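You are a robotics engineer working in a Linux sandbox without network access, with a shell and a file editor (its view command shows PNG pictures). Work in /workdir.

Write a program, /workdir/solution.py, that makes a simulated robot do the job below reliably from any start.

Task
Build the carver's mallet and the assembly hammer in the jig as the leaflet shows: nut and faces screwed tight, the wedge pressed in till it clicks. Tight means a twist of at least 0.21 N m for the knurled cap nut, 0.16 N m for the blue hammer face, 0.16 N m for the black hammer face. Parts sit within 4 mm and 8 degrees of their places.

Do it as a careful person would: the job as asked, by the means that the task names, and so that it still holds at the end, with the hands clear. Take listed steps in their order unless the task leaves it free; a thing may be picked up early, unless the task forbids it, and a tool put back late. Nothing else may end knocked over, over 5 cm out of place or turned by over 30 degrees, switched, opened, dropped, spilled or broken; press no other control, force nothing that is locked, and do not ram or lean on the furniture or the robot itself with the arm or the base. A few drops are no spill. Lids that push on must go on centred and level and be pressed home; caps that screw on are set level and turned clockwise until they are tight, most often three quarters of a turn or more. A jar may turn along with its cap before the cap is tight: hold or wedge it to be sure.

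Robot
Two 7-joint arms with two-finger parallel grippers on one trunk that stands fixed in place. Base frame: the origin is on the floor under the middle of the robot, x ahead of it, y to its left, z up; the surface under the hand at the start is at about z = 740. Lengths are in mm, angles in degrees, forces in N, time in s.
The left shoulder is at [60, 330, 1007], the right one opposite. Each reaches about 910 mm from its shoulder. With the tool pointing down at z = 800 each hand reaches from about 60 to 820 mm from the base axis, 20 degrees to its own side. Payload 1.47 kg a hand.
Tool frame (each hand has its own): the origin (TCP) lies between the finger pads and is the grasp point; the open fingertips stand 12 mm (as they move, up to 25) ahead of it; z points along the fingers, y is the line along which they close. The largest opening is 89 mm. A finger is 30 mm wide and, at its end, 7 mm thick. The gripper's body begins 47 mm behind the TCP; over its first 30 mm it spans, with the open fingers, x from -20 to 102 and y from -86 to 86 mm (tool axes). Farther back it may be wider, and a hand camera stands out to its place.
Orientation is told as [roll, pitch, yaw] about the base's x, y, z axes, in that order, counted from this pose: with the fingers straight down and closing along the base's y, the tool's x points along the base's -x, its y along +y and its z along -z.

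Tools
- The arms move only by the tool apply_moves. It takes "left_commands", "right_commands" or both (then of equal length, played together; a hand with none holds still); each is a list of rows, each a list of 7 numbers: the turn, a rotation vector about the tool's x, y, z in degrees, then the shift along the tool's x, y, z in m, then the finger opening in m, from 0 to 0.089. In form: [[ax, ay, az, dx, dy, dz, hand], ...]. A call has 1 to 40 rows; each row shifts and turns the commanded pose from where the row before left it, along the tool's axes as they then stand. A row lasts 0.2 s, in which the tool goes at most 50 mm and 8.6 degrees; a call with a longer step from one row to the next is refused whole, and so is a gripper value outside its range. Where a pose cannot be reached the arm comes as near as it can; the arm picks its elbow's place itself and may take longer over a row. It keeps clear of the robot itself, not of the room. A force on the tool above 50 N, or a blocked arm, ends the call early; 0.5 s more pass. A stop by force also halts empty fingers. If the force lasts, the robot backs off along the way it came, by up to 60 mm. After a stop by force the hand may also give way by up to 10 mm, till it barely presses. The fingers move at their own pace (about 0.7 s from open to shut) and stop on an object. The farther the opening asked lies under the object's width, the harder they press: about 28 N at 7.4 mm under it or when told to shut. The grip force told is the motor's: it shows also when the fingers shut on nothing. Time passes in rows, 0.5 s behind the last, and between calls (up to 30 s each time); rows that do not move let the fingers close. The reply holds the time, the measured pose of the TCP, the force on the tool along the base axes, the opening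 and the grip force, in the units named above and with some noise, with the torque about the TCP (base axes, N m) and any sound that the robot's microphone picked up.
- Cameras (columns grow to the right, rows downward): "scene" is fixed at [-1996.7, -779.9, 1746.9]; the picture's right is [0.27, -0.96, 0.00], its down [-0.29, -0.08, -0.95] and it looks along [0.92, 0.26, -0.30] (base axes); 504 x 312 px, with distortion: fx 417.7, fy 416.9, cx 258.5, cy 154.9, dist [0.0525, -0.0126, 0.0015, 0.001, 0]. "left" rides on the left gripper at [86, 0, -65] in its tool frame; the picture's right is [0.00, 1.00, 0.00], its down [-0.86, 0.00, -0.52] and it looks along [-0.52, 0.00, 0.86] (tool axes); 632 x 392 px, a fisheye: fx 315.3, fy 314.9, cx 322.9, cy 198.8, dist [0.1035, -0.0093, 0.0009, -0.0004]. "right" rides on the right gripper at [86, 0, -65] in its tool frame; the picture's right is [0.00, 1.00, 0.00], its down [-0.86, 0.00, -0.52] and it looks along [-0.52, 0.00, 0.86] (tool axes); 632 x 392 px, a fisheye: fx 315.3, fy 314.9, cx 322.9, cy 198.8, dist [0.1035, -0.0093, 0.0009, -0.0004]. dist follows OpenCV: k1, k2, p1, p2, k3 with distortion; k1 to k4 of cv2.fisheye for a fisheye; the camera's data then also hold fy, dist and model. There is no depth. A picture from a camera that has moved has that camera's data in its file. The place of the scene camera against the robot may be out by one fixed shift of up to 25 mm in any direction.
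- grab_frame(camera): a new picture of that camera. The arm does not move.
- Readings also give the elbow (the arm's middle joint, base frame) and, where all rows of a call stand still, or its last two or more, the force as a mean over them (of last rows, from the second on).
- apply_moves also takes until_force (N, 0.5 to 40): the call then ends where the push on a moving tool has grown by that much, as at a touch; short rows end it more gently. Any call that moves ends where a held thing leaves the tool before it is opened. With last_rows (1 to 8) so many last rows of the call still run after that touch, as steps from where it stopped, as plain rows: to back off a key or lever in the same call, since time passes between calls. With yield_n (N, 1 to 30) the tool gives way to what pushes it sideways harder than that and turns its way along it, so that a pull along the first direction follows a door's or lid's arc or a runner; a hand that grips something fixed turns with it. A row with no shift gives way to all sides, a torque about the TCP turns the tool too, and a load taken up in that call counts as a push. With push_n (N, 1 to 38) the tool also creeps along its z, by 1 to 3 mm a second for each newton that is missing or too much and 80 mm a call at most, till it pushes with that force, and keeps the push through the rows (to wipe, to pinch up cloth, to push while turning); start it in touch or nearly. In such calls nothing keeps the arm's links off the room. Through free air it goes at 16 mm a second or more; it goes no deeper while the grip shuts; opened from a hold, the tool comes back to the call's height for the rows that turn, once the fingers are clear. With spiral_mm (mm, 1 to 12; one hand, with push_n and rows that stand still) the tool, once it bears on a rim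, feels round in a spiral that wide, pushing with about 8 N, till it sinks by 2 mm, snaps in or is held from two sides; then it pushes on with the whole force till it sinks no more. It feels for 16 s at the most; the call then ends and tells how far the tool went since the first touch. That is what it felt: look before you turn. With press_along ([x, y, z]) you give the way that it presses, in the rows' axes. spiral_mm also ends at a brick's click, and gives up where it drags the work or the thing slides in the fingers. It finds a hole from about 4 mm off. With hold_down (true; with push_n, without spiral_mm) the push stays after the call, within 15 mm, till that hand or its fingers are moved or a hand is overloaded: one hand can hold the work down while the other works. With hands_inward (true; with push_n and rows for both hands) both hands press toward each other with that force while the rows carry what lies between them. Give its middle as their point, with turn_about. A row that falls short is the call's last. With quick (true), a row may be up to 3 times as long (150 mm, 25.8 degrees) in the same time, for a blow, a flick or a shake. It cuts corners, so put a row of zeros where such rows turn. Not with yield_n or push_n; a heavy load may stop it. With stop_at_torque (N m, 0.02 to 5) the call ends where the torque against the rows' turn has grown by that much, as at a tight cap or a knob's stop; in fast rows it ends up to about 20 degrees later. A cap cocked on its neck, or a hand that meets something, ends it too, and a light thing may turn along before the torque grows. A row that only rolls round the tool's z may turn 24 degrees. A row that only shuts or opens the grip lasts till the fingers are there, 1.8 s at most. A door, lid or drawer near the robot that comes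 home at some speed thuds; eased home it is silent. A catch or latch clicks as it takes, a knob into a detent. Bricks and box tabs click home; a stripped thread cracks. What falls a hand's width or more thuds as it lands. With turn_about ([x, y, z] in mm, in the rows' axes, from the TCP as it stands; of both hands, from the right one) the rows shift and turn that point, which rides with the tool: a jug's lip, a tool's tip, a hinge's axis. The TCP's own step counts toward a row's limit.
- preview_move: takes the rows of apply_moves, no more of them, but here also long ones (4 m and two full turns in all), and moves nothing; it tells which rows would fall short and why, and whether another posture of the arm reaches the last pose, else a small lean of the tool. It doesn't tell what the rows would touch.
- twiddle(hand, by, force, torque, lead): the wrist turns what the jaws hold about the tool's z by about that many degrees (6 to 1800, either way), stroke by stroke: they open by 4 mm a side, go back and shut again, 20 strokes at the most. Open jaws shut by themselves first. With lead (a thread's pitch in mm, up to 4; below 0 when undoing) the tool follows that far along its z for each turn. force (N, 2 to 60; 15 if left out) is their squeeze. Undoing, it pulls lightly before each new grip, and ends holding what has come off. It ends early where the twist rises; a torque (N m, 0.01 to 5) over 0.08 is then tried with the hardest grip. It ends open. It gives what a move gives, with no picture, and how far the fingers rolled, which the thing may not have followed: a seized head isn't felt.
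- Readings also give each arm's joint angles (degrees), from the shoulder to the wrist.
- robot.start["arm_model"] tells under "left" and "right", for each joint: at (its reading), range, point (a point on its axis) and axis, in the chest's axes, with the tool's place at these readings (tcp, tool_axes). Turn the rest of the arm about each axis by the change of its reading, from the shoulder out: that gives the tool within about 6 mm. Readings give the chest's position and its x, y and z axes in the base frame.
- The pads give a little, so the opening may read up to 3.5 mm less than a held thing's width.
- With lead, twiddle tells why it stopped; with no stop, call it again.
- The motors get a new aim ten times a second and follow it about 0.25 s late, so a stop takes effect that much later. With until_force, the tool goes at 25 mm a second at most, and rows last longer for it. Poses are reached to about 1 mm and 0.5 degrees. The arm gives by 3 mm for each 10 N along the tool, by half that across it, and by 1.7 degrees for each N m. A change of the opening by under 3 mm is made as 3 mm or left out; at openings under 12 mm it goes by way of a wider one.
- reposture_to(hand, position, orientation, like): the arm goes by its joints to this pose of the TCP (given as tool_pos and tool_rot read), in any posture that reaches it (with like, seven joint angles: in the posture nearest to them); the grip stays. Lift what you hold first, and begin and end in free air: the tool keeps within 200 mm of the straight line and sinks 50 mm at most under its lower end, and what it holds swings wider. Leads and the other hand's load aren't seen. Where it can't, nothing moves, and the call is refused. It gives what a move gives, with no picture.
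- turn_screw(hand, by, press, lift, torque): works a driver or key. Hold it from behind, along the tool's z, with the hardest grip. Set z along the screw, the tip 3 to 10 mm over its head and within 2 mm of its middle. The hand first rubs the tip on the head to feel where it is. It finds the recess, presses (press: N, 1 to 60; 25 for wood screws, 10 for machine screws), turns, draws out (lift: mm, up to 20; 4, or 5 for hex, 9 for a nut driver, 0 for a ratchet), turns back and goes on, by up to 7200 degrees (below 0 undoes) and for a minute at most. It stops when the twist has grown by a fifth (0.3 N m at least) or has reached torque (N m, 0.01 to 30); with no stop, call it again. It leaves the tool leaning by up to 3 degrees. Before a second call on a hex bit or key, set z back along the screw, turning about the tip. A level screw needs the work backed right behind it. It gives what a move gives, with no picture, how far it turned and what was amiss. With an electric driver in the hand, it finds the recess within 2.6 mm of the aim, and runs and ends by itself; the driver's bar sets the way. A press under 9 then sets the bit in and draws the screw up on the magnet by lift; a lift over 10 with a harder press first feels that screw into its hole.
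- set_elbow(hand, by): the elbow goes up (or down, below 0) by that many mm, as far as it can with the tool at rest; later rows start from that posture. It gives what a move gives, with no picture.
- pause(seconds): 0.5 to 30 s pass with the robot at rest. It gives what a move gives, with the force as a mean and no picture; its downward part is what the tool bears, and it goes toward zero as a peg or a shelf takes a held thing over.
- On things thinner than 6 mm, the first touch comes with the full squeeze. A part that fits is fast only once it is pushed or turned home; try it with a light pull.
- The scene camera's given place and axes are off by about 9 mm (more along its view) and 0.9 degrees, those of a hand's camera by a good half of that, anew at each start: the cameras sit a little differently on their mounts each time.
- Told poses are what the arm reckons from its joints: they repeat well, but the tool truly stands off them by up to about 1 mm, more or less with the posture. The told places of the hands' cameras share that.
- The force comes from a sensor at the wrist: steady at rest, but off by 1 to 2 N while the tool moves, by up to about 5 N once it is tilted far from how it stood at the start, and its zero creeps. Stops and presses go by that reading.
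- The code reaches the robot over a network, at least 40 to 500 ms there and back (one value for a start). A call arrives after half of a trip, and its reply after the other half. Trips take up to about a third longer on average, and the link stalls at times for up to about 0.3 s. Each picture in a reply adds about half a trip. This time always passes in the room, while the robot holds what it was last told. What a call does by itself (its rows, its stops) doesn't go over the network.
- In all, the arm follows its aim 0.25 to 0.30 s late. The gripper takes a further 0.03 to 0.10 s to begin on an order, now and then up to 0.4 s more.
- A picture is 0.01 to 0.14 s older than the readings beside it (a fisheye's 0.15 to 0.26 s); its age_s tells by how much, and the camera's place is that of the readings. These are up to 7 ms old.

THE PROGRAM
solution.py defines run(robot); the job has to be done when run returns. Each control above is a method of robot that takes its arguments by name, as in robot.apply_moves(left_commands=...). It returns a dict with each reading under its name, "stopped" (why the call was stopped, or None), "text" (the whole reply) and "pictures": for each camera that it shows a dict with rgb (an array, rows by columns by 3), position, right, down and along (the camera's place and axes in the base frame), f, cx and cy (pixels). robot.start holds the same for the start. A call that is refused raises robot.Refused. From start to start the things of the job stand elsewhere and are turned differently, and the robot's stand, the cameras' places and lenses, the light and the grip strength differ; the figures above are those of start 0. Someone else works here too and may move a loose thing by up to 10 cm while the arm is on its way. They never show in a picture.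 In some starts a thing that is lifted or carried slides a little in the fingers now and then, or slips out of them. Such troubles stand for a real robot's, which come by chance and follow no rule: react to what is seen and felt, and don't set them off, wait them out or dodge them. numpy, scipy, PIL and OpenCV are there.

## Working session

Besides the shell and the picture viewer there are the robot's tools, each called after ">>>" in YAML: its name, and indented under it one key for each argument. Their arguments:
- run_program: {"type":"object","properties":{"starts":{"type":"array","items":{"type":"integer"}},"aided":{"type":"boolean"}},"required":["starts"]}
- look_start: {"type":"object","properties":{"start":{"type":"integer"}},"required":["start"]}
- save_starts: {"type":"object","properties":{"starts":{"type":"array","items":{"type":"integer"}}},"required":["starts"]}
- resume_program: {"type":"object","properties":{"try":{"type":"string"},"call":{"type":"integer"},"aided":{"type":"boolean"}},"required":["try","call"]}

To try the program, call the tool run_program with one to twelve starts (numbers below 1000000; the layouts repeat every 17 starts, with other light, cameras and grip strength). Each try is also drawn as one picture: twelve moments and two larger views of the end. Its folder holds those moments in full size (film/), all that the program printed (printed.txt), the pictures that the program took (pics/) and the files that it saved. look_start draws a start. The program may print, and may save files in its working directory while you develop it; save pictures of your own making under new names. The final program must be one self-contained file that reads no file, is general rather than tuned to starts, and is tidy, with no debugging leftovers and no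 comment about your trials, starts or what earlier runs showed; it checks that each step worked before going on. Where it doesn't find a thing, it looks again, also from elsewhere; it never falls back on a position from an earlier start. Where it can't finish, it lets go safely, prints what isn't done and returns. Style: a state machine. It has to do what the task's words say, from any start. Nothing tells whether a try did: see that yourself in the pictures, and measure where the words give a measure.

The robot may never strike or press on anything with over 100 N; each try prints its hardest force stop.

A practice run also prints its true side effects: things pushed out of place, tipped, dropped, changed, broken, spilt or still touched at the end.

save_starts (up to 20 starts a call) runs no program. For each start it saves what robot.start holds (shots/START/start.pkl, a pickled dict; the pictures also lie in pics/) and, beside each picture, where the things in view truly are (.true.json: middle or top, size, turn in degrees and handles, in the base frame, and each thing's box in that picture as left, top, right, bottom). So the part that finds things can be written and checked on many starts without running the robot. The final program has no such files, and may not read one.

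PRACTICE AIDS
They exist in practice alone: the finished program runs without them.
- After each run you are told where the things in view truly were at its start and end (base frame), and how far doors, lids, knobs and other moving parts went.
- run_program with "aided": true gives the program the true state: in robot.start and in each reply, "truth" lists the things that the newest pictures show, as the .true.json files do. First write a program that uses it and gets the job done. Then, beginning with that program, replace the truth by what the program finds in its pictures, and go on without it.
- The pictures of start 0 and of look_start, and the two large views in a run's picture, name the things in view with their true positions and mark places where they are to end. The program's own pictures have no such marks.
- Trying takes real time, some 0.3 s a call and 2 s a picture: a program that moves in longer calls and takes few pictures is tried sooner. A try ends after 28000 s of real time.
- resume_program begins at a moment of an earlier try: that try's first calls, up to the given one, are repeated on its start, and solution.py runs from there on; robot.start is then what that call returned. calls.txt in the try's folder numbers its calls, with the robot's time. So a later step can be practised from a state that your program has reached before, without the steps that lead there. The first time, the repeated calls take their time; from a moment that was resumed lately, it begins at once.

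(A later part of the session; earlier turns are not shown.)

```bash
cd /workdir && ls && wc -l src/*.py
```

```text
a5.py
a6.py
a7.py
a8.py
a9.py
ba0.pkl
ba0.py
cal0.pkl
cal1.pkl
cal5.pkl
cam.py
dev.py
drops
ds.py
dv.py
e1.py
e2.py
e3.py
e4.py
e5.py
e6.py
e7.py
e8.py
ed.py
ev.sh
hops.pkl
kin.py
layouts.pkl
layouts.py
lean.pkl
lg.sh
lk.pkl
meet.pkl
mk.py
mkdrops.py
mock.py
mont.py
o0
o1
o1.txt
o2.txt
o3.txt
o4.txt
pics
runs
shots
sm.sh
solution.py
src
src_v5
src_v6
start0
sv.py
t.py
t1.py
t10.py
t11.py
t12.py
t13.py
t14.py
t15.py
t16.py
t17.py
t18.py
t19.py
t2.py
t20.py
t21.py
t22.py
t23.py
t24.py
t3.py
t4.py
t5.py
t6.py
t7.py
t8.py
tab.py
tdet.py
tdet2.py
tfall.py
tfall2.py
tfar.py
tm.py
tmeet.py
tplan.py
trisk.py
tseat.py
ttrav.py
v
x1.py
x2.py
x3.py
x_drop.py
x_inj.py
xlib.py
   103 src/00_base.py
   154 src/10_shape.py
   139 src/15_parts.py
   181 src/20_view.py
   100 src/30_kin.py
    78 src/40_room.py
   241 src/50_arm.py
    74 src/55_spanner.py
   205 src/60_things.py
   212 src/65_find.py
   272 src/70_bench.py
   363 src/80_job.py
  2122 total
```

```bash
cd /workdir && cat src/65_find.py src/70_bench.py
```

```text
# ------------------------------------------------------------ finding things

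def resemblance(tints, tint):
    """How well each pixel of an image matches a tint. Bare metal takes any colour but the mat's."""
    if tint is METAL:
        return 1 - resemblance(tints, MAT)
    middle, spread = np.reshape(tint, (2, 3))
    off = cv2.transform(tints, np.c_[np.diag(1 / spread), -middle / spread])
    return 1 / (1 + np.square(cv2.transform(off * off, np.ones((1, 3))) / 1.5))


class Chart:
    """The table from straight above, as some views show it between the (shape, pose) things that stand on it."""

    CELL = 2.0

    def __init__(self, views, table, standing=(), low=(180, -720), high=(980, 680)):
        self.views, self.table, self.standing = views, table, standing
        axes = [np.arange(start, end, self.CELL, dtype=np.float32) for start, end in zip(low, high)]
        self.cells = np.dstack(np.meshgrid(*axes, table, indexing="ij"))
        self.layers = {}
        self.unclaimed = np.ones(self.cells.shape[:2], np.float32)

    def layer(self, level):
        """Each view's tints at that height over the table, and how much each view counts there."""
        if level not in self.layers:
            coarse, size = self.cells[2::5, 2::5] + level * Z, self.cells.shape[1::-1]
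            tints, weights = [], []
            for view in self.views:
                pixels = cv2.resize(view.pixels(coarse).astype(np.float32), size)
                sight = place(view.pose) - coarse
                merit = (unit(sight)[..., 2] ** 4 * (300 / length(sight)) ** 2).astype(np.float32)
                tints.append(sample(view.tints, pixels))
                weights.append(sample(view.window(self.standing), pixels) * cv2.resize(merit, size))
            self.layers = {level: (tints, weights / (np.sum(weights, axis=0) + 0.01))}
        return self.layers[level]

    def likeness(self, tint, level):
        """How well the table matches a tint at that height."""
        return sum(weight * resemblance(tints, tint) for tints, weight in zip(*self.layer(level)))

    def changes(self, earlier, level):
        """How unlike these views are to each of the earlier chart's, at that height."""
        old = [(tints, weight < 0.01) for tints, weight in zip(*earlier.layer(level))]
        total = 0
        for tints, weight in zip(*self.layer(level)):
            offs = [cv2.transform(np.square(tints - was), np.array([[6.0, 80, 60]])) + 9 * unseen for was, unseen in old]
            total += weight * np.minimum(np.min(offs, axis=0), 1)
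        return total.astype(np.float32)

    def stencil(self, shape, pose):
        """Positive where the shape covers the table, negative round it."""
        corners = carry(pose, shape.corners())
        count = int(np.max(length(corners[:, :2])) / self.CELL) + 8
        steps = np.arange(-count, count + 1) * self.CELL
        heights = np.linspace(1, min(np.max(corners[:, 2]), 50) - 1, 7)
        points = np.stack(np.meshgrid(steps, steps, heights, indexing="ij"), axis=-1)
        inside = np.any(shape.depth(carry(inverse(pose), points)) > -0.3, axis=2)
        away = self.CELL * distance_transform_edt(~binary_fill_holes(inside))
        rim = (away > 4) & (away <= 14)
        return inside / inside.sum() - 0.9 * rim / rim.sum()

    def peaks(self, likeness, stencil, yaws, count):
        """The (score, spot on the table) at which the turned stencil matches best."""
        middle, found = (len(stencil) // 2,) * 2, []
        best, best_yaws = np.zeros((2, *likeness.shape), np.float32)
        for yaw in yaws:
            turned = cv2.warpAffine(stencil, cv2.getRotationMatrix2D(middle, float(yaw), 1), stencil.shape)
            scores = cv2.filter2D(likeness, -1, turned, borderType=cv2.BORDER_CONSTANT)
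            best_yaws[scores > best] = yaw
            best = np.maximum(best, scores)
        floor = max(0.12, 0.4 * best.max())
        while len(found) < count and best.max() > floor:
            i, j = np.unravel_index(np.argmax(best), best.shape)
            found.append((best[i, j], shift(*self.cells[i, j]) @ turn(Z, best_yaws[i, j])))
            cv2.circle(best, (int(j), int(i)), 15, 0, -1)
        return found

    def best_views(self, point, count=3):
        def merit(view):
            sight = place(view.pose) - point
            shown = np.mean(view.shows(point + 20 * CORNERS * (1, 1, 0), self.standing))
            return (shown - 0.6) * sight[2] / length(sight) ** 2
        return [view for view in sorted(self.views, key=merit)[-count:] if merit(view) > 0]

    def area(self, corners):
        """A mask of the cells between the corners."""
        cells = (corners - self.cells[0, 0])[:, 1::-1] / self.CELL
        return cv2.fillConvexPoly(0 * self.unclaimed, cv2.convexHull(cells.astype(np.int32)), 1)

    def claim(self, things):
        """Keeps later searches off the places of these (shape, pose)."""
        for shape, pose in things:
            self.unclaimed *= 1 - self.area(carry(pose, shape.corners()))

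    def matches(self, thing, lies, likeness):
        """The (score, pose) in which a thing that lies so matches best by its outline from above."""
        stencil, folds = self.stencil(thing.shape, lies), thing.folds_from_above(lies)
        yaws = np.arange(0, 360 / folds, 15 if len(stencil) < 60 else 6)
        return [(score, spot @ turn(Z, yaw) @ lies)
                for score, spot in self.peaks(likeness, stencil, yaws, 6 if thing.tint is METAL else 3)
                for yaw in ((0, 180) if folds == 1 else (0,))]

    def sightings(self, thing):
        """The likeliest (merit, pose) of a thing that lies as laid out: by its colour, then by its edges."""
        for score, seed in self.matches(thing, thing.lies, self.likeness(thing.tint, thing.level) * self.unclaimed):
            if views := self.best_views(thing.middle(seed)):
                pose, support = thing.refit(views, seed, (6, 4, 2.5, 2))
                yield support * np.sqrt(score) * thing.right_way_round(views, pose), pose

    def find(self, things):
        """Gives their poses to those things that the chart shows, the clearest first."""
        things = sorted(things, key=lambda thing: thing.level)
        sightings = [(merit, pose, thing) for thing in things for merit, pose in self.sightings(thing)]
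        for merit, pose, thing in sorted(sightings, key=lambda sighting: -sighting[0]):
            cell = (thing.middle(pose) - self.cells[0, 0])[None, None, 1::-1] / self.CELL
            if merit > 0.3 and thing.pose is None and sample(self.unclaimed, cell).item() > 0.5:
                note("found", thing.name, merit, thing.middle(pose))
                thing.pose = pose
                self.claim([(thing.shape, pose)])

    def judge(self, thing, seed, doubt, others):
        """The (merit, pose) of a fit: by its edges, by its colour, and by how it rests on the table or the others."""
        middle = thing.middle(seed)
        views = self.best_views(middle)
        if not views:
            return 0.0, seed
        pose, support = fit(views, thing.shape, seed, doubt, (8, 5, 3, 2, 2), self.standing, shift(*middle))
        if any(length(shape.middle(at) - thing.middle(pose)) < 5 for shape, at in others):
            return 0.0, pose
        points = carry(pose, thing.shape.surface[::7])
        sunk, borne = (max(self.table - np.min(each[:, 2]),
                           *(np.max(shape.depth(carry(inverse(at), each))) for shape, at in others))
                       for each in (points, points - 2.5 * Z))
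        inside = 0.85 * points[None] + 0.15 * thing.middle(pose)
        colour = np.mean([resemblance(sample(view.tints, view.pixels(inside)), thing.tint) for view in views])
        edges = np.mean([np.sum(view.trace(thing.shape, pose, self.standing)[3]) for view in views])
        rests = np.interp(sunk, (1.5, 7), (1, 0.7)) * np.interp(borne, (-1.5, 0.5), (0.75, 1))
        merit = support * min(colour / 0.3, 1) * (edges / 100) ** 0.25 * rests * thing.right_way_round(views, pose)
        merit *= 1.0 if len(views) > 1 else 0.6
        note("judged", merit, pose, support, colour, edges, sunk, doubt[2] > 0, 0, len(views))
        return merit, pose

    def fallen(self, thing, earlier, mat, others, seeds):
        """The likeliest (merit, pose) of a thing that may lie on any side, on the others too, or near a seed."""
        def best(results):
            return max(results, key=lambda result: result[0])

        found, flat, free = [], (5, 5, 0, 0, 0, 10), (5, 5, 5, 10, 10, 10)
        for lies, floor in itertools.product(thing.ways_to_lie(), (0, PLATE_TOP + 2, SOCKET_TOP + 2)):
            level = floor + 1.4 * thing.middle(lies)[2]
            fresh = self.area(mat) * np.maximum(self.changes(earlier, level), self.unclaimed * (not floor))
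            for _, seed in self.matches(thing, lies, self.likeness(thing.tint, level) * fresh):
                merit, pose = self.judge(thing, moved(seed, floor * Z), flat, others)
                found += [(1.05 * merit, pose), self.judge(thing, pose, free, others)]
        found += [self.judge(thing, seed, free, others) for seed in seeds]
        middle = shift(*thing.middle(UPRIGHT))
        for steps in (np.outer(range(15, 360, 15), (0, 0, 0, 0, 1, 0)), np.random.default_rng(0).normal(0, free, (24, 6))):
            centred = best(found)[1] @ middle
            found += [self.judge(thing, centred @ nudge(step) @ inverse(middle), free, others) for step in steps]
        return best(found)

    def mat(self):
        """Points round the mat's edge."""
        green = (self.likeness(MAT, 0) > 0.6).astype(np.uint8)
        outlines, _ = cv2.findContours(green, cv2.RETR_EXTERNAL, cv2.CHAIN_APPROX_SIMPLE)
        columns, rows = cv2.convexHull(max(outlines, key=cv2.contourArea))[:, 0].T
        return self.cells[rows, columns]

    def jig(self, thing):
        """Roughly the pose of the jig, which faces the robot; or None."""
        likeness = self.likeness(thing.tint, thing.level) / 2 + self.likeness(METAL, thing.level) / 2
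        for score, spot in self.peaks(likeness, self.stencil(thing.shape, thing.lies), np.arange(-40, 41, 2), 1):
            if score > 0.4:
                return spot
        return None

    def leaflet(self, thing):
        """The leaflet's pose by its lower edge, with paper behind it and mat before and beside it; or None."""
        x, y = np.mgrid[-130:131, -130:131] * self.CELL
        behind = (x > 0) & (x < 24)
        paper, before = behind & (abs(y) < 212), (x < 0) & (x > -16) & (abs(y) < 212)
        ends, beside = paper & (abs(y) > 180), behind & (abs(y) > 216) & (abs(y) < 250)
        stencil = sum(share * patch / patch.sum()
                      for share, patch in ((0.3, paper), (-0.3, before), (0.2, ends), (-0.2, beside)))
        likeness = self.likeness(thing.tint, thing.level) - self.likeness(MAT, thing.level)
        found = []
        for score, spot in self.peaks(likeness, stencil, np.arange(-30, 31, 2), 3):
            pose, support = fit(self.views, thing.shape, spot, (8, 15, 0, 0, 0, 3), (12, 8, 5, 3))
            found.append((score * (support + 0.5), pose))
        merit, pose = max(found, key=lambda sighting: sighting[0], default=(0, None))
        return pose if merit > 0.2 else None


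def calibrate(views, jig, guess):
    """Corrects the camera of these views by the jig; returns the jig's pose and how well it fits."""
    def match_alone(view):
        best, support = guess, 0.0
        for offset in sorted(itertools.product(range(-24, 25, 12), repeat=2), key=length):
            if support < 0.84:
                trial = fit([view], jig, shift(*offset) @ guess, (10, 10, 8, 1, 1, 2), (12, 8, 5, 3, 2))
                best, support = max((best, support), trial, key=lambda result: result[1])
        return match_outline(view, jig, best, 2) if support > 0.75 else None

    matches = list(filter(None, (match_alone(view) for view in views if len(view.trace(jig, guess)[0]) > 250)))
    if len(matches) < 3:
        return guess, 0.0
    views, doubt = [match.view for match in matches], (10, 10, 3, 0.1, 0.1, 2)
    pose, _ = fit(views, jig, guess, doubt, (30, 6), cameras=[views[0].camera], settled=matches)
    return fit(views, jig, pose, doubt, (2, 1.5), cameras=[views[0].camera])


# ---------------------------------------------------------------- planning

@dataclass
class Reach:
    """How an arm gets at a part in a pose: with which grip, from which posture, and how wide open.

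    stroke: how far the hand can turn the part at one go. short: how far before its seat the hand has to let go.
    helper: how the other arm holds what the part screws onto. topples: the part may not stay as it is laid down.
    """
    cost: float
    pose: np.ndarray
    grip: Grip
    posture: np.ndarray
    opening: float
    stroke: float = 0.0
    short: float = 0.0
    helper: "Reach" = None
    topples: bool = False


@dataclass
class Errand:
    """One arm takes a part and brings it to its seat, or to a place on the table that is easier to reach."""
    part: Thing
    arm: Arm
    fetch: Reach
    bring: Reach
    to_seat: bool


def placed(things):
    """The (shape, pose) of those things whose place is known."""
    return [(thing.shape, thing.pose) for thing in things if thing.pose is not None]


class Bench:
    """What is where, and how the arms can move it."""

    HOVER, BACK_OFF = 55.0, 55.0
    FAIR_COST, FAIR_REACH = 13.0, 755.0
    SEEN = 0.42

    def __init__(self, arms):
        self.arms = arms
        self.table = 740.0
        self.jig = Thing("jig", jig_shape(), WOOD, 1, UPRIGHT, PLATE_TOP)
        self.leaflet = Thing("leaflet", leaflet_shape(), PAPER, 1, UPRIGHT, 6)
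        self.block = Thing("slotted block", block_shape(), WOOD, 2, UPRIGHT, 24)
        self.parts = make_parts(self.jig)
        self.head = self.parts[-1].seat.base
        self.done = []
        self.rests = []
        self.first_views = []
        self.mat = self.bare = np.zeros((0, 3))
        self.failures = Counter()

    @property
    def to_do(self):
        return [part for part in self.parts if part not in self.done]

    @property
    def missing(self):
        return [part for part in self.to_do if part.pose is None]

    def seat_pose(self, part):
        base = part.seat.base
        return (self.seat_pose(base) if base in self.to_do else base.pose) @ part.seat.pose

    def room(self, without=None, at_its_turn=False, slack=0.0):
        """The room without one part: as it is now, or as it will be when that part's turn has come."""
        built = self.to_do[:self.to_do.index(without)] if at_its_turn else ()
        things = [(thing.shape, self.seat_pose(thing) if thing in built else thing.pose)
                  for thing in (self.jig, self.leaflet, self.block, *self.parts) if thing is not without]
        things = [(shape, pose) for shape, pose in things if pose is not None]
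        unseen = Shape()
        unseen.add_box((-300, -500, -100), (175, 500, 20), edges=False)
        unseen.add_box((-135, -35, 0), (-65, 35, 900), edges=False)
        for x, y, _ in (arm.chain.shoulder for arm in self.arms):
            unseen.add_box((x - 70, y - 70, 0), (x + 70, y + 70, 165), edges=False)
        if not len(self.bare):
            unseen.add_box((175, -700, 0), (1000, 700, 55), edges=False)
        if self.leaflet.pose is None:
            unseen.add_box((760, -700, 0), (1000, 700, 270), edges=False)
        return Room(self.table, self.bare, [*things, *self.rests, (unseen, shift(z=self.table))], slack)

    def take_stock(self, views):
        """Finds the loose things, the handles' rests and the bare mat in the views of the survey."""
        chart = Chart(views, self.table)
        self.first_views, self.mat = views, chart.mat()
        chart.unclaimed = chart.area(self.mat)
        self.bare = chart.cells[::10, ::10][cv2.erode(chart.unclaimed, np.ones((61, 61)), borderValue=0)[::10, ::10] > 0]
        chart.claim(placed([self.jig, self.leaflet]))
        chart.find(thing for thing in (self.block, *self.parts) if thing.tint is not METAL)
        self.rests = [(rest_shape(), shift(*place(pose)[:2], self.table) @ turn(Z, heading(pose[:3, 2])))
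                      for _, pose in placed(self.parts[:2])]
        chart.claim(self.rests)
        chart.find(part for part in self.parts if part.tint is METAL)

    def locate(self, part, views, centre, radius):
        """The likeliest (merit, pose) of a lost part: round a point, or on its seat."""
        if not views:
            return 0.0, None
        radius += np.max(np.ptp(part.shape.corners(), axis=0)) / 2
        bounds = np.clip([centre - radius, centre + radius], self.mat.min(axis=0) - 80, self.mat.max(axis=0) + 80)
        chart, earlier = (Chart(each, self.table, placed([self.leaflet, *standing]), *bounds[:, :2])
                          for each, standing in ((views, self.done), (self.first_views, [])))
        others = placed([self.jig, self.block, *self.parts])
        chart.claim(others + self.rests)
        on_its_way = [self.seat_pose(part) @ shift(z=rise) for rise in np.arange(0, part.seat.travel + 4, 8)]
        cocked = [on_its_way[-2] @ turn(axis, angle) for axis in (X, Y) for angle in (-25, 25)]
        merit, pose = chart.fallen(part, earlier, self.mat, others, on_its_way + cocked)
        note("located", part.name, merit, part.middle(pose), "tilt", angle_between(pose[:3, 2], Z), len(views))
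        return merit, pose

    def adopt(self, part, pose):
        """Takes note of where a lost part is. It may have dropped into its seat."""
        seat = self.seat_pose(part)
        x, y, rise = carry(inverse(seat), part.middle(pose)) - part.middle(UPRIGHT)
        part.pose = pose
        if np.hypot(x, y) < 12 and rise < 6.5:
            part.pose = seat
            self.done.append(part)

    def shows_seated(self, part, view):
        seat, standing = self.seat_pose(part), placed([self.jig, *self.done])
        _, support = fit([view], part.shape, seat, (3, 3, 0.1, 1, 1, 2), (8, 5, 3, 2, 2), standing)
        note("seated", support)
        return support > 0.5

    def lean(self, view):
        """How the hammer is seen to lean in its socket, as it does under one face alone."""
        hammer = self.head.seat.base
        cluster = Cluster([(part.shape, part.pose) for part in self.done[self.done.index(self.head):]])
        seeds = [hammer.pose @ turn((x, y, 0)) @ inverse(hammer.pose) for x in (0, -1.5, 1.5, -3, 3) for y in (0, -2, 2)]
        lean, support = max((fit([view], cluster, seed, (0.3, 0.3, 0.3, 1, 1, 2), (10, 6, 4, 3, 2), frame=hammer.pose)
                             for seed in seeds), key=lambda result: result[1])
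        note("lean", carry(lean, place(self.head.pose)) - place(self.head.pose), rotvec(lean), support)
        if support < 0.45:
            raise Setback("the hammer's head is not made out")
        return lean

    def reach_on_table(self, arm, grip, poses, room):
        """The easiest way to get at a part in one of these poses."""
        found = []
        for pose in poses:
            tool = pose @ grip.pose
            if abs(tool[2, 1]) > 0.75 or tool[2, 2] > -0.15:
                continue
            hover = moved(tool, self.HOVER * way_up(tool))
            for spare, cost in ((22, 0.0), (10, 1.5)):
                route = arm.route([hover, blend(hover, tool, 0.6), tool], grip.width + spare, room)
                if route:
                    cost += route[0] + 15 * abs(tool[2, 1])
                    found.append(Reach(cost, pose, grip, route[1][0], grip.width + spare))
                    break
        return min(found, key=lambda reach: reach.cost + abs(reach.posture[6]) / 150, default=None)

    def reach_to_lay(self, arm, part, grip, pose, room):
        """Like reach_on_table. Where the hand would be in the table, the part is let go tipped: by so little that
        it falls into the pose, else onto another side."""
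        def tipped(alike, angle):
            tool = alike @ grip.pose
            centre, axis = shift(*part.middle(alike)), unit(np.cross(Z, tool[:3, 2] - 0.01 * tool[:3, 0]))
            down, further = (part.shape.lowered(centre @ turn(axis, by) @ inverse(centre) @ alike, self.table)
                             for by in (angle, angle + 10))
            settles = angle % 90 == 0 or part.middle(further)[2] > part.middle(down)[2]
            drop = max(0.5 - np.min(room.heights(carry_balls(down @ grip.pose, hand_balls(grip.width + 10)))), 0)
            return [moved(down, drop * Z)] if settles and drop < 7 + angle % 90 / 4 else []

        for angle in (*range(0, 91, 10), 180):
            poses = [each for alike in part.alike(pose) for each in tipped(alike, angle)]
            if reach := self.reach_on_table(arm, grip, poses, room):
                return replace(reach, cost=reach.cost + angle / 3, topples=angle > 0)
        return None

    def helpers(self, arm, thing, room):
        """The ways in which an arm can hold a seated thing still, each with the room that it takes."""
        found = []
        for grip in thing.holds:
            for alike in thing.alike(self.seat_pose(thing)):
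                way_in = [alike @ grip.pose @ shift(z=-back) for back in np.linspace(self.BACK_OFF, 0, 3)]
                route = arm.route(way_in, grip.width + 24, room)
                if route:
                    reach = Reach(route[0] + grip.cost, alike, grip, route[1][0], grip.width + 24)
                    found.append((reach, arm.sweep(route[1], reach.opening)))
        return found

    def reach_at_seat(self, arm, part, grip, room, helpers):
        seat, opening, found = part.seat, grip.width + 10, []
        if seat.twist:
            choices = [(stroke, 0, 150 / stroke) for stroke in (200, 120, 80, 50)]
        else:
            choices = [(0, short, short / 10) for short in (0, 11, 25, 45, 62) if short <= seat.travel - 8]
        for stroke, short, cost in choices:
            for alike in part.alike(self.seat_pose(part)):
                way_in = [alike @ shift(z=rise) @ grip.pose for rise in np.linspace(seat.travel + 32, short, 4)]
                way_in += [alike @ turn(Z, -angle) @ grip.pose for angle in np.arange(stroke, 0, -20)[::-1]]
                route = arm.route([*way_in, way_in[-1] @ shift(z=-self.BACK_OFF)], opening, room)
                if not route:
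                    continue
                total, postures, helper = route[0] + cost + abs(route[1][:, 6].mean()) / 150, route[1], None
                if seat.twist:
                    sweep = arm.sweep(postures, opening)
                    gaps = [(apart(sweep, balls), reach) for reach, balls in helpers(arm.other)]
                    costs = [(reach.cost / 2 + 5 * np.exp(-gap / 60), reach) for gap, reach in gaps if gap > 10]
                    if not costs:
                        continue
                    extra, helper = min(costs, key=lambda choice: choice[0])
                    total += extra
                found.append(Reach(total, alike, grip, postures[0], opening, stroke, short, helper))
            if found:
                return min(found, key=lambda reach: reach.cost)
        return None

    def stays_in_reach(self, part):
        room = self.room(part, at_its_turn=True)
        return any(self.reach_on_table(arm, grip, part.alike(part.pose), room)
                   for grip in part.grips + part.spare_grips for arm in self.arms
                   if length((part.middle(part.pose) - arm.chain.shoulder)[:2]) < self.FAIR_REACH)

    def spare_places(self, part):
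        """Poses on the bare mat, those first that are roomy and near the middle of both arms' reach."""
        room = self.room(part)
        gaps = room.gaps(np.c_[self.bare + 5 * Z, np.zeros(len(self.bare))])
        off_middle = sum(abs(length((self.bare - arm.chain.shoulder)[:, :2]) - 520) for arm in self.arms)
        merit = np.where(gaps > 42, np.minimum(gaps, 65) - 0.1 * off_middle, -np.inf)
        for _ in range(16):
            if np.isfinite(np.max(merit)):
                spot = self.bare[np.argmax(merit)]
                merit[length(self.bare - spot) < 90] = -np.inf
                for yaw in np.arange(0, 360 / part.folds_from_above(part.lies), 45):
                    pose = part.shape.lowered(shift(*spot) @ turn(Z, yaw) @ part.lies, self.table)
                    balls = shape_balls(part.shape, pose)
                    if np.min(room.gaps(balls)) > 8 and np.max(np.min(cdist(balls[:, :3], self.bare), axis=1)) < 60:
                        yield pose

    def errand(self, part):
        """The next errand that gets a part towards its seat."""
        now, later = self.room(part), self.room(part, at_its_turn=True)
        side = np.sign(place(inverse(self.jig.pose) @ self.seat_pose(part) @ shift(z=100))[1])

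        def on_table(pose, room):
            return cache(lambda arm, grip: self.reach_on_table(arm, grip, part.alike(pose), room))

        def laid(pose):
            return lambda arm, grip: self.reach_to_lay(arm, part, grip, pose, now)

        def cheapest(source, target, limit):
            holds = [(grip.cost + 1.5 * (arm.side != side) + self.failures[grip] + self.failures[arm, part], arm, grip)
                     for arm in self.arms for grip in (part.grips if target is seat else part.spare_grips)]
            best = None
            for cost, arm, grip in sorted(holds, key=lambda hold: hold[0]):
                fetch = cost < limit - 1 and source(arm, grip)
                sure = fetch and (target is not seat or abs((fetch.pose @ grip.pose)[2, 1]) < 0.2)
                bring = sure and cost + fetch.cost < limit and target(arm, grip)
                if bring and cost + fetch.cost + bring.cost < limit:
                    best, limit = Errand(part, arm, fetch, bring, target is seat), cost + fetch.cost + bring.cost
            return best

        helpers = cache(lambda arm: self.helpers(arm, part.seat.base, later))
        seat = cache(lambda arm, grip: self.reach_at_seat(arm, part, grip, later, helpers))
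        for limit, slack in ((self.FAIR_COST, 0), (np.inf, 0), (np.inf, 5), (np.inf, 12)):
            here = on_table(part.pose, self.room(part, slack=slack))
            errand = part is self.to_do[0] and cheapest(here, seat, limit)
            for pose in () if errand else self.spare_places(part):
                errand = errand or (cheapest(on_table(pose, later), seat, limit)
                                    and cheapest(here, laid(pose), 2.5 * limit))
            if errand:
                return errand
        raise Setback(f"no hand can bring the {part.name} to its place")
```

```bash
cd /workdir && cat src/80_job.py
```

```text
# --------------------------------------------------------------------- job

class Job:
    """The state machine: each state is a method that returns the next one."""

    SURVEY_POSES = ((440, 420, 10), (600, 420, 38), (600, 130, 38), (440, 130, 10))
    JIG_VIEWS = (((0, 55), (40, 55), (-40, 55), (0, 40)), ((100, 0), (70, 15)), ((-100, 0), (-70, 15)))
    PATIENCE = 12

    def __init__(self, robot):
        self.link = Link(robot)
        self.arms = left, right = [Arm(self.link, hand) for hand in HANDS]
        left.other, right.other = right, left
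        self.first_views = {arm: [View(arm.camera, robot.start["pictures"][arm.hand]["rgb"], arm.pose, arm.opening)]
                            for arm in self.arms}
        self.bench = Bench(self.arms)
        self.errand = None
        self.tries = 0
        self.twists = Counter()

    def run(self):
        state = self.survey
        while state:
            try:
                state = state()
            except (Setback, ValueError) as setback:
                print(f"Setback: {setback}.")
                self.tries += 1
                state = self.recover if self.tries < self.PATIENCE + 3 else self.report

    # ---- helpers

    def park(self, arm):
        arm.travel(arm.home, self.bench.room())

    def look_from(self, arm, poses):
        """A list with the view from the first of these poses that the arm can take; empty if there is none."""
        room = self.bench.room()
        if arm.asked < arm.WIDE_OPEN and room.clearance(carry_balls(arm.pose, hand_balls(arm.WIDE_OPEN)))[0] > 5:
            arm.grip(arm.WIDE_OPEN)
        for pose in poses:
            route = arm.route([pose], arm.WIDE_OPEN, room)
            if route and room.clearance(arm.sweep(route[1], arm.WIDE_OPEN)) > 15:
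                self.park(arm.other)
                arm.travel(route[1][0], room)
                return [arm.look(arm.WIDE_OPEN)]
        return []

    def look_at(self, arm, point, distance, choices):
        """Like look_from; the choices are (yaw against the way from the shoulder, tilt)."""
        ahead = heading(point - arm.chain.shoulder)
        return self.look_from(arm, [arm.facing(point, distance, ahead + yaw, tilt) for yaw, tilt in choices])

    def look_round(self, point, distance, yaws):
        """Views of a point from several sides, by the nearer hand if it can take them."""
        views, changes = [], [(aside, tilt) for tilt in (20, 0, 40, 55) for aside in (0, 30, -30)]
        for arm in sorted(self.arms, key=lambda arm: length(place(arm.pose) - point)):
            for yaw in yaws if len(views) < 2 else ():
                views += self.look_at(arm, point, distance, np.add(changes, (yaw, 0)))
        return views

    def outlooks(self, part):
        """Where to look for a lost part, as (views, point, radius): under the hand that had it, then everywhere."""
        if self.errand and self.errand.part is part:
            hand = place(self.errand.arm.pose)
            below = np.r_[hand[:2], self.bench.table]
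            yield self.look_round(below, np.clip(length(hand - below) + 140, 280, 410), (-50, 50)), below, 250
        yield self.scan(self.arms[0]) + self.scan(self.arms[1]), place(self.bench.jig.pose), 1000

    def scan(self, arm):
        """Views of the arm's half of the table, from other places after each setback."""
        aside = turn(Z, 137 * self.tries)[:3, 0] * 50 * bool(self.tries)
        poses = [moved(aimed(0, tilt), aside + (x, y * arm.side, self.bench.table + 300))
                 for x, y, tilt in self.SURVEY_POSES]
        return [view for pose in poses for view in self.look_from(arm, [pose, moved(pose, 50 * Z)])]

    @property
    def unclicked(self):
        """The wedge, if it is in its slot but has not been heard to click home, or has popped out since."""
        sounds = re.findall("click|snap|pop", " ".join(["pop", *self.link.sounds]))
        return next((part for part in self.bench.done if part.seat.clicks and sounds[-1] == "pop"), None)

    def holds_part(self):
        arm, width = self.errand.arm, self.errand.fetch.grip.width
        return arm.asked < width and -6 < arm.opening - width < 6

    def check_hold(self):
        if not self.holds_part():
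            raise Setback(f"the {self.errand.part.name} is not in the fingers")

    def sight_load(self):
        """Sees how the part lies in the fingers; returns whether that is near enough to how it was taken."""
        arm, part, grip = self.errand.arm, self.errand.part, self.errand.fetch.grip
        view = arm.look()
        self.check_hold()
        pads, believed = arm.pose @ shift(*grip.point), arm.pose @ arm.load_pose
        best, support = believed, 0.0
        for x, z, pitch in sorted(itertools.product((0, -5, 5), (0, -5, 5), (0, -10, 10)), key=length):
            if support < 0.68:
                seed = pads @ nudge((x, 0, z, 0, pitch, 0)) @ inverse(pads) @ believed
                trial = fit([view], part.shape, seed, (2, 0.3, 2, 0.5, 3, 0.5), (10, 6, 4, 3, 2), frame=pads)
                best, support = max((best, support), trial, key=lambda result: result[1])
        slide = inverse(pads) @ best @ inverse(believed) @ pads
        note("in hand", place(slide), rotvec(slide), support)
        if support > 0.5 and (length(place(slide)) > 2.5 or length(rotvec(slide)) > 3.5):
            note("SLID")
            arm.load_pose = inverse(arm.pose) @ best
            return length(place(slide)) < 8 and length(rotvec(slide)) < 8
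        return True

    def depth(self):
        """Where the part in the hand is against its seat."""
        arm, part = self.errand.arm, self.errand.part
        return place(inverse(self.errand.bring.pose) @ arm.pose @ arm.load_pose)

    # ---- states

    def survey(self):
        """Finds the jig, sets each camera right by it, and finds all the rest."""
        bench, views, jigs = self.bench, {}, {}
        for arm in self.arms:
            views[arm] = self.scan(arm)
            chart = Chart(views[arm], bench.table)
            if bench.leaflet.pose is None:
                bench.leaflet.pose = chart.leaflet(bench.leaflet)
            bench.jig.pose = chart.jig(bench.jig)
            if bench.jig.pose is None:
                raise Setback("the jig is not in sight")
            for choices in self.JIG_VIEWS:
                views[arm] += self.look_at(arm, place(bench.jig.pose), 250, choices)
            views[arm] += self.first_views.pop(arm, [])
            jigs[arm], support = calibrate(views[arm], bench.jig.shape, bench.jig.pose)
            note("calibrated", arm.hand, place(jigs[arm]), rotvec(jigs[arm]), support, arm.camera.correction)
            if support < 0.7:
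                arm.camera.correction *= 0
                raise Setback(f"the {arm.hand} camera does not make out the jig")
        bench.jig.pose = blend(*jigs.values(), 0.5)
        bench.table = bench.jig.pose[2, 3]
        for arm in self.arms:
            arm.offset = place(jigs[arm]) - place(bench.jig.pose)
            for view in views[arm]:
                view.tool = moved(view.tool, -arm.offset)
        bench.take_stock(sum(views.values(), []))
        return self.choose

    def search(self):
        """Finds a lost part, and sees from close by how it lies."""
        bench, part = self.bench, self.bench.missing[0]
        for views, point, radius in self.outlooks(part):
            for _ in range(3):
                merit, pose = bench.locate(part, views, point, radius)
                if merit < 0.33:
                    break
                try:
                    part.pose = pose
                    close = self.look_round(part.middle(pose), 215, (80, 0, -80))
                finally:
                    part.pose = None
                views += close
                merit, pose = bench.locate(part, close, part.middle(pose), 45)
                if merit > max(0.52 - 0.02 * self.tries, 0.42):
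                    bench.adopt(part, pose)
                    return self.choose
        raise Setback(f"the {part.name} is not in sight")

    def choose(self):
        """Plans the next errand. A part that the growing tools would wall in is moved out first."""
        bench = self.bench
        if self.tries >= self.PATIENCE:
            return self.finish
        if self.unclicked:
            return self.press
        if not bench.to_do:
            return self.finish
        if bench.missing:
            return self.search
        walled_in = [part for part in bench.to_do if not bench.stays_in_reach(part)]
        self.errand = bench.errand((walled_in or bench.to_do)[0])
        return self.approach

    def approach(self):
        arm, part, fetch = self.errand.arm, self.errand.part, self.errand.fetch
        self.park(arm.other)
        arm.travel(fetch.posture, self.bench.room())
        pose, support = part.refit([arm.look(fetch.opening)], part.pose, (8, 5, 3, 2))
        note("seen", place(pose) - place(part.pose), support)
        part.pose = pose if support > self.bench.SEEN else None
        if part.pose is None:
            raise Setback(f"the {part.name} is not where it was")
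        return self.take

    def take(self):
        arm, part, fetch = self.errand.arm, self.errand.part, self.errand.fetch
        pose, part.pose = part.turned_like(part.pose, fetch.pose), None
        tool = pose @ fetch.grip.pose
        arm.go_in(way_up(tool))
        if arm.glide(moved(tool, 45 * way_up(tool)), tool, speed=25, until_force=6):
            if length(place(arm.pose) - place(tool)) > 3:
                raise Setback(f"the fingers met something on the way to the {part.name}")
            arm.glide(moved(arm.pose, 1.5 * Z))
        arm.grip(fetch.grip.width - 10)
        self.check_hold()
        off_pads = place(inverse(arm.pose) @ tool) * (1, 0, 1)
        arm.load, arm.load_pose = part, moved(inverse(fetch.grip.pose), off_pads)
        arm.back_out()
        self.check_hold()
        return self.bring

    def bring(self):
        arm, bring = self.errand.arm, self.errand.bring
        arm.travel(bring.posture, self.bench.room())
        if not self.sight_load() and self.errand.to_seat:
            raise Setback(f"the {self.errand.part.name} has slid in the fingers")
        return self.put_down if not self.errand.to_seat else self.steady if bring.helper else self.insert

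    def put_down(self):
        arm, part, bring = self.errand.arm, self.errand.part, self.errand.bring
        tool = bring.pose @ inverse(arm.load_pose)
        arm.go_in(way_up(tool))
        arm.glide(moved(tool, 40 * way_up(tool)), moved(tool, -1.5 * Z), speed=25, until_force=3)
        self.check_hold()
        arm.grip(bring.opening)
        arm.load, part.pose = None, None if bring.topples else part.shape.lowered(bring.pose, self.bench.table)
        arm.back_out()
        self.tries += 1
        return self.choose

    def steady(self):
        """The other hand holds the thing that the part screws onto."""
        arm, base, hold = self.errand.arm.other, self.errand.part.seat.base, self.errand.bring.helper
        arm.travel(hold.posture, self.bench.room())
        arm.grip(hold.opening)
        tool = hold.pose @ hold.grip.pose
        found = self.bench.lean(arm.look()) @ tool if base is self.bench.head else tool
        arm.go_in(-tool[:3, 2])
        if arm.glide(found @ shift(z=-45), found, speed=25, until_force=6):
            raise Setback(f"the fingers met something on the way to the {base.name}")
        arm.grip(0)
        if abs(arm.opening - hold.grip.width) > 5:
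            raise Setback(f"the {base.name} is not in the fingers")
        arm.glide(tool, speed=25, until_force=8)
        note("look", arm.look() and "")
        return self.insert

    def insert(self):
        """Feels the part into its seat, or onto the start of its thread."""
        arm, part, bring = self.errand.arm, self.errand.part, self.errand.bring

        def tool(x, y, rise):
            return bring.pose @ shift(x, y, rise) @ inverse(arm.load_pose)

        deep_enough = part.seat.travel - 1 if part.seat.twist else bring.short + 4
        start = (0, 0, part.seat.travel + 8)
        arm.go_in(bring.pose[:3, 2])
        if part.seat.clicks:
            self.link.sounds.clear()
        for attempt in range(12):
            arm.glide(tool(*start))
            arm.glide(tool(*start[:2], bring.short or -6), speed=25, until_force=8, yield_n=2)
            self.check_hold()
            x, y, rise = self.depth()
            note("left to go", self.depth())
            if rise < deep_enough:
                return self.screw if part.seat.twist else self.let_go
            start = carry(turn(Z, 137 * attempt), (1.6 + attempt / 8, 0, rise + 3)) if attempt else (x, y, rise + 3)
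        raise Setback(f"the {part.name} does not go in")

    def screw(self):
        """Turns the part clockwise: in long strokes till the twist rises, then with care till it is tight."""
        part, seat = self.errand.part, self.errand.part.seat
        spanner, twists = Spanner(self.errand.arm, self.errand.bring), [0.0]
        if not spanner.catch():
            raise Setback(f"the thread of the {part.name} has not caught")
        spanner.release()
        for _ in range(80):
            if len(twists) > 1 or spanner.run_on():
                twist = spanner.tighten(1.45 * seat.twist)
                if twist > 0.6 * seat.twist and spanner.to_go < 300:
                    twists.append(twist)
            if max(twists) > 1.25 * seat.twist or len(twists) > 4 or spanner.to_go < -1500:
                break
        self.twists[part] = max(twists)
        return self.let_go

    def let_go(self):
        arm, part, bring = self.errand.arm, self.errand.part, self.errand.bring
        arm.grip(bring.opening)
        arm.load, arm.way_out = None, None
        arm.glide(arm.pose @ shift(z=-self.bench.BACK_OFF))
        if bring.helper:
            note("look", arm.look() and "")
            arm.other.grip(bring.helper.opening)
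            arm.other.back_out()
        elif not part.seat.clicks and not self.bench.shows_seated(part, arm.look()):
            raise Setback(f"the {part.name} is not seen in its place")
        self.bench.adopt(part, self.bench.seat_pose(part))
        self.tries = 0
        return self.choose

    def press(self):
        """Pushes the wedge with the shut fingertips till it clicks."""
        part, room = self.unclicked, self.bench.room()
        top = carry(part.pose, np.max(part.shape.corners()[:, 2]) * Z)
        tools = [shift(*top) @ aimed(yaw, 0) @ shift(z=-fingertip(0)) for yaw in range(-90, 91, 30)]
        choices = [(route[0] + (arm is not self.errand.arm), arm, tool, route[1][0])
                   for arm in self.arms for tool in tools
                   if (route := arm.route([moved(tool, 50 * Z), moved(tool, 10 * Z)], 0, room))]
        _, arm, tool, posture = min(choices, key=lambda choice: choice[0])
        self.park(arm.other)
        arm.travel(posture, room)
        arm.grip(0)
        arm.go_in(Z)
        arm.glide(moved(tool, 20 * Z), moved(tool, -3 * Z), speed=25, until_force=3)
        note("touch", place(arm.pose) - place(tool))
        arm.glide(moved(arm.pose, -20 * Z), speed=5, until_force=40 if self.tries else 32)
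        note("pressed", place(arm.pose) - place(tool))
        arm.back_out()
        if self.unclicked:
            raise Setback(f"the {part.name} has not clicked")
        return self.choose

    def recover(self):
        """Frees the hands after a setback. A part that is still held goes back to where it came from."""
        if not len(self.bench.bare):
            return self.survey if self.tries < self.PATIENCE else self.finish
        if not self.errand:
            return self.choose
        carrier = self.errand.arm
        self.bench.failures.update({self.errand.fetch.grip: 1, (carrier, self.errand.part): 1})
        if not self.holds_part() or carrier.back_out(until_force=10):
            carrier.load = None
        for arm in (carrier, carrier.other):
            if arm.way_out and arm.opening > arm.asked + 3:
                arm.grip(arm.opening + 10)
            arm.back_out()
        if not carrier.load:
            return self.choose
        self.park(carrier.other)
        self.errand = replace(self.errand, bring=replace(self.errand.fetch, topples=True), to_seat=False)
        return self.bring

    def finish(self):
        for arm in self.arms:
            self.park(arm)
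        return self.report

    def report(self):
        """Sets down what a hand still holds, and tells what is not done."""
        for arm in self.arms:
            if arm.load:
                arm.load = None
                arm.glide(moved(arm.pose, (self.bench.table - arm.pose[2, 3]) * Z), until_force=4)
                arm.grip(arm.opening + 10)
                arm.glide(moved(arm.pose, 60 * Z), until_force=10)
        faults = [f"the {part.name} is not tight" for part in self.bench.done if self.twists[part] < part.seat.twist]
        faults += [f"the {part.name} is not in its place" for part in self.bench.to_do]
        if self.unclicked:
            faults.append(f"the {self.unclicked.name} has not clicked")
        print(f"Not done: {'; '.join(faults)}." if faults else "Both tools are built.")


def run(robot):
    Job(robot).run()
```

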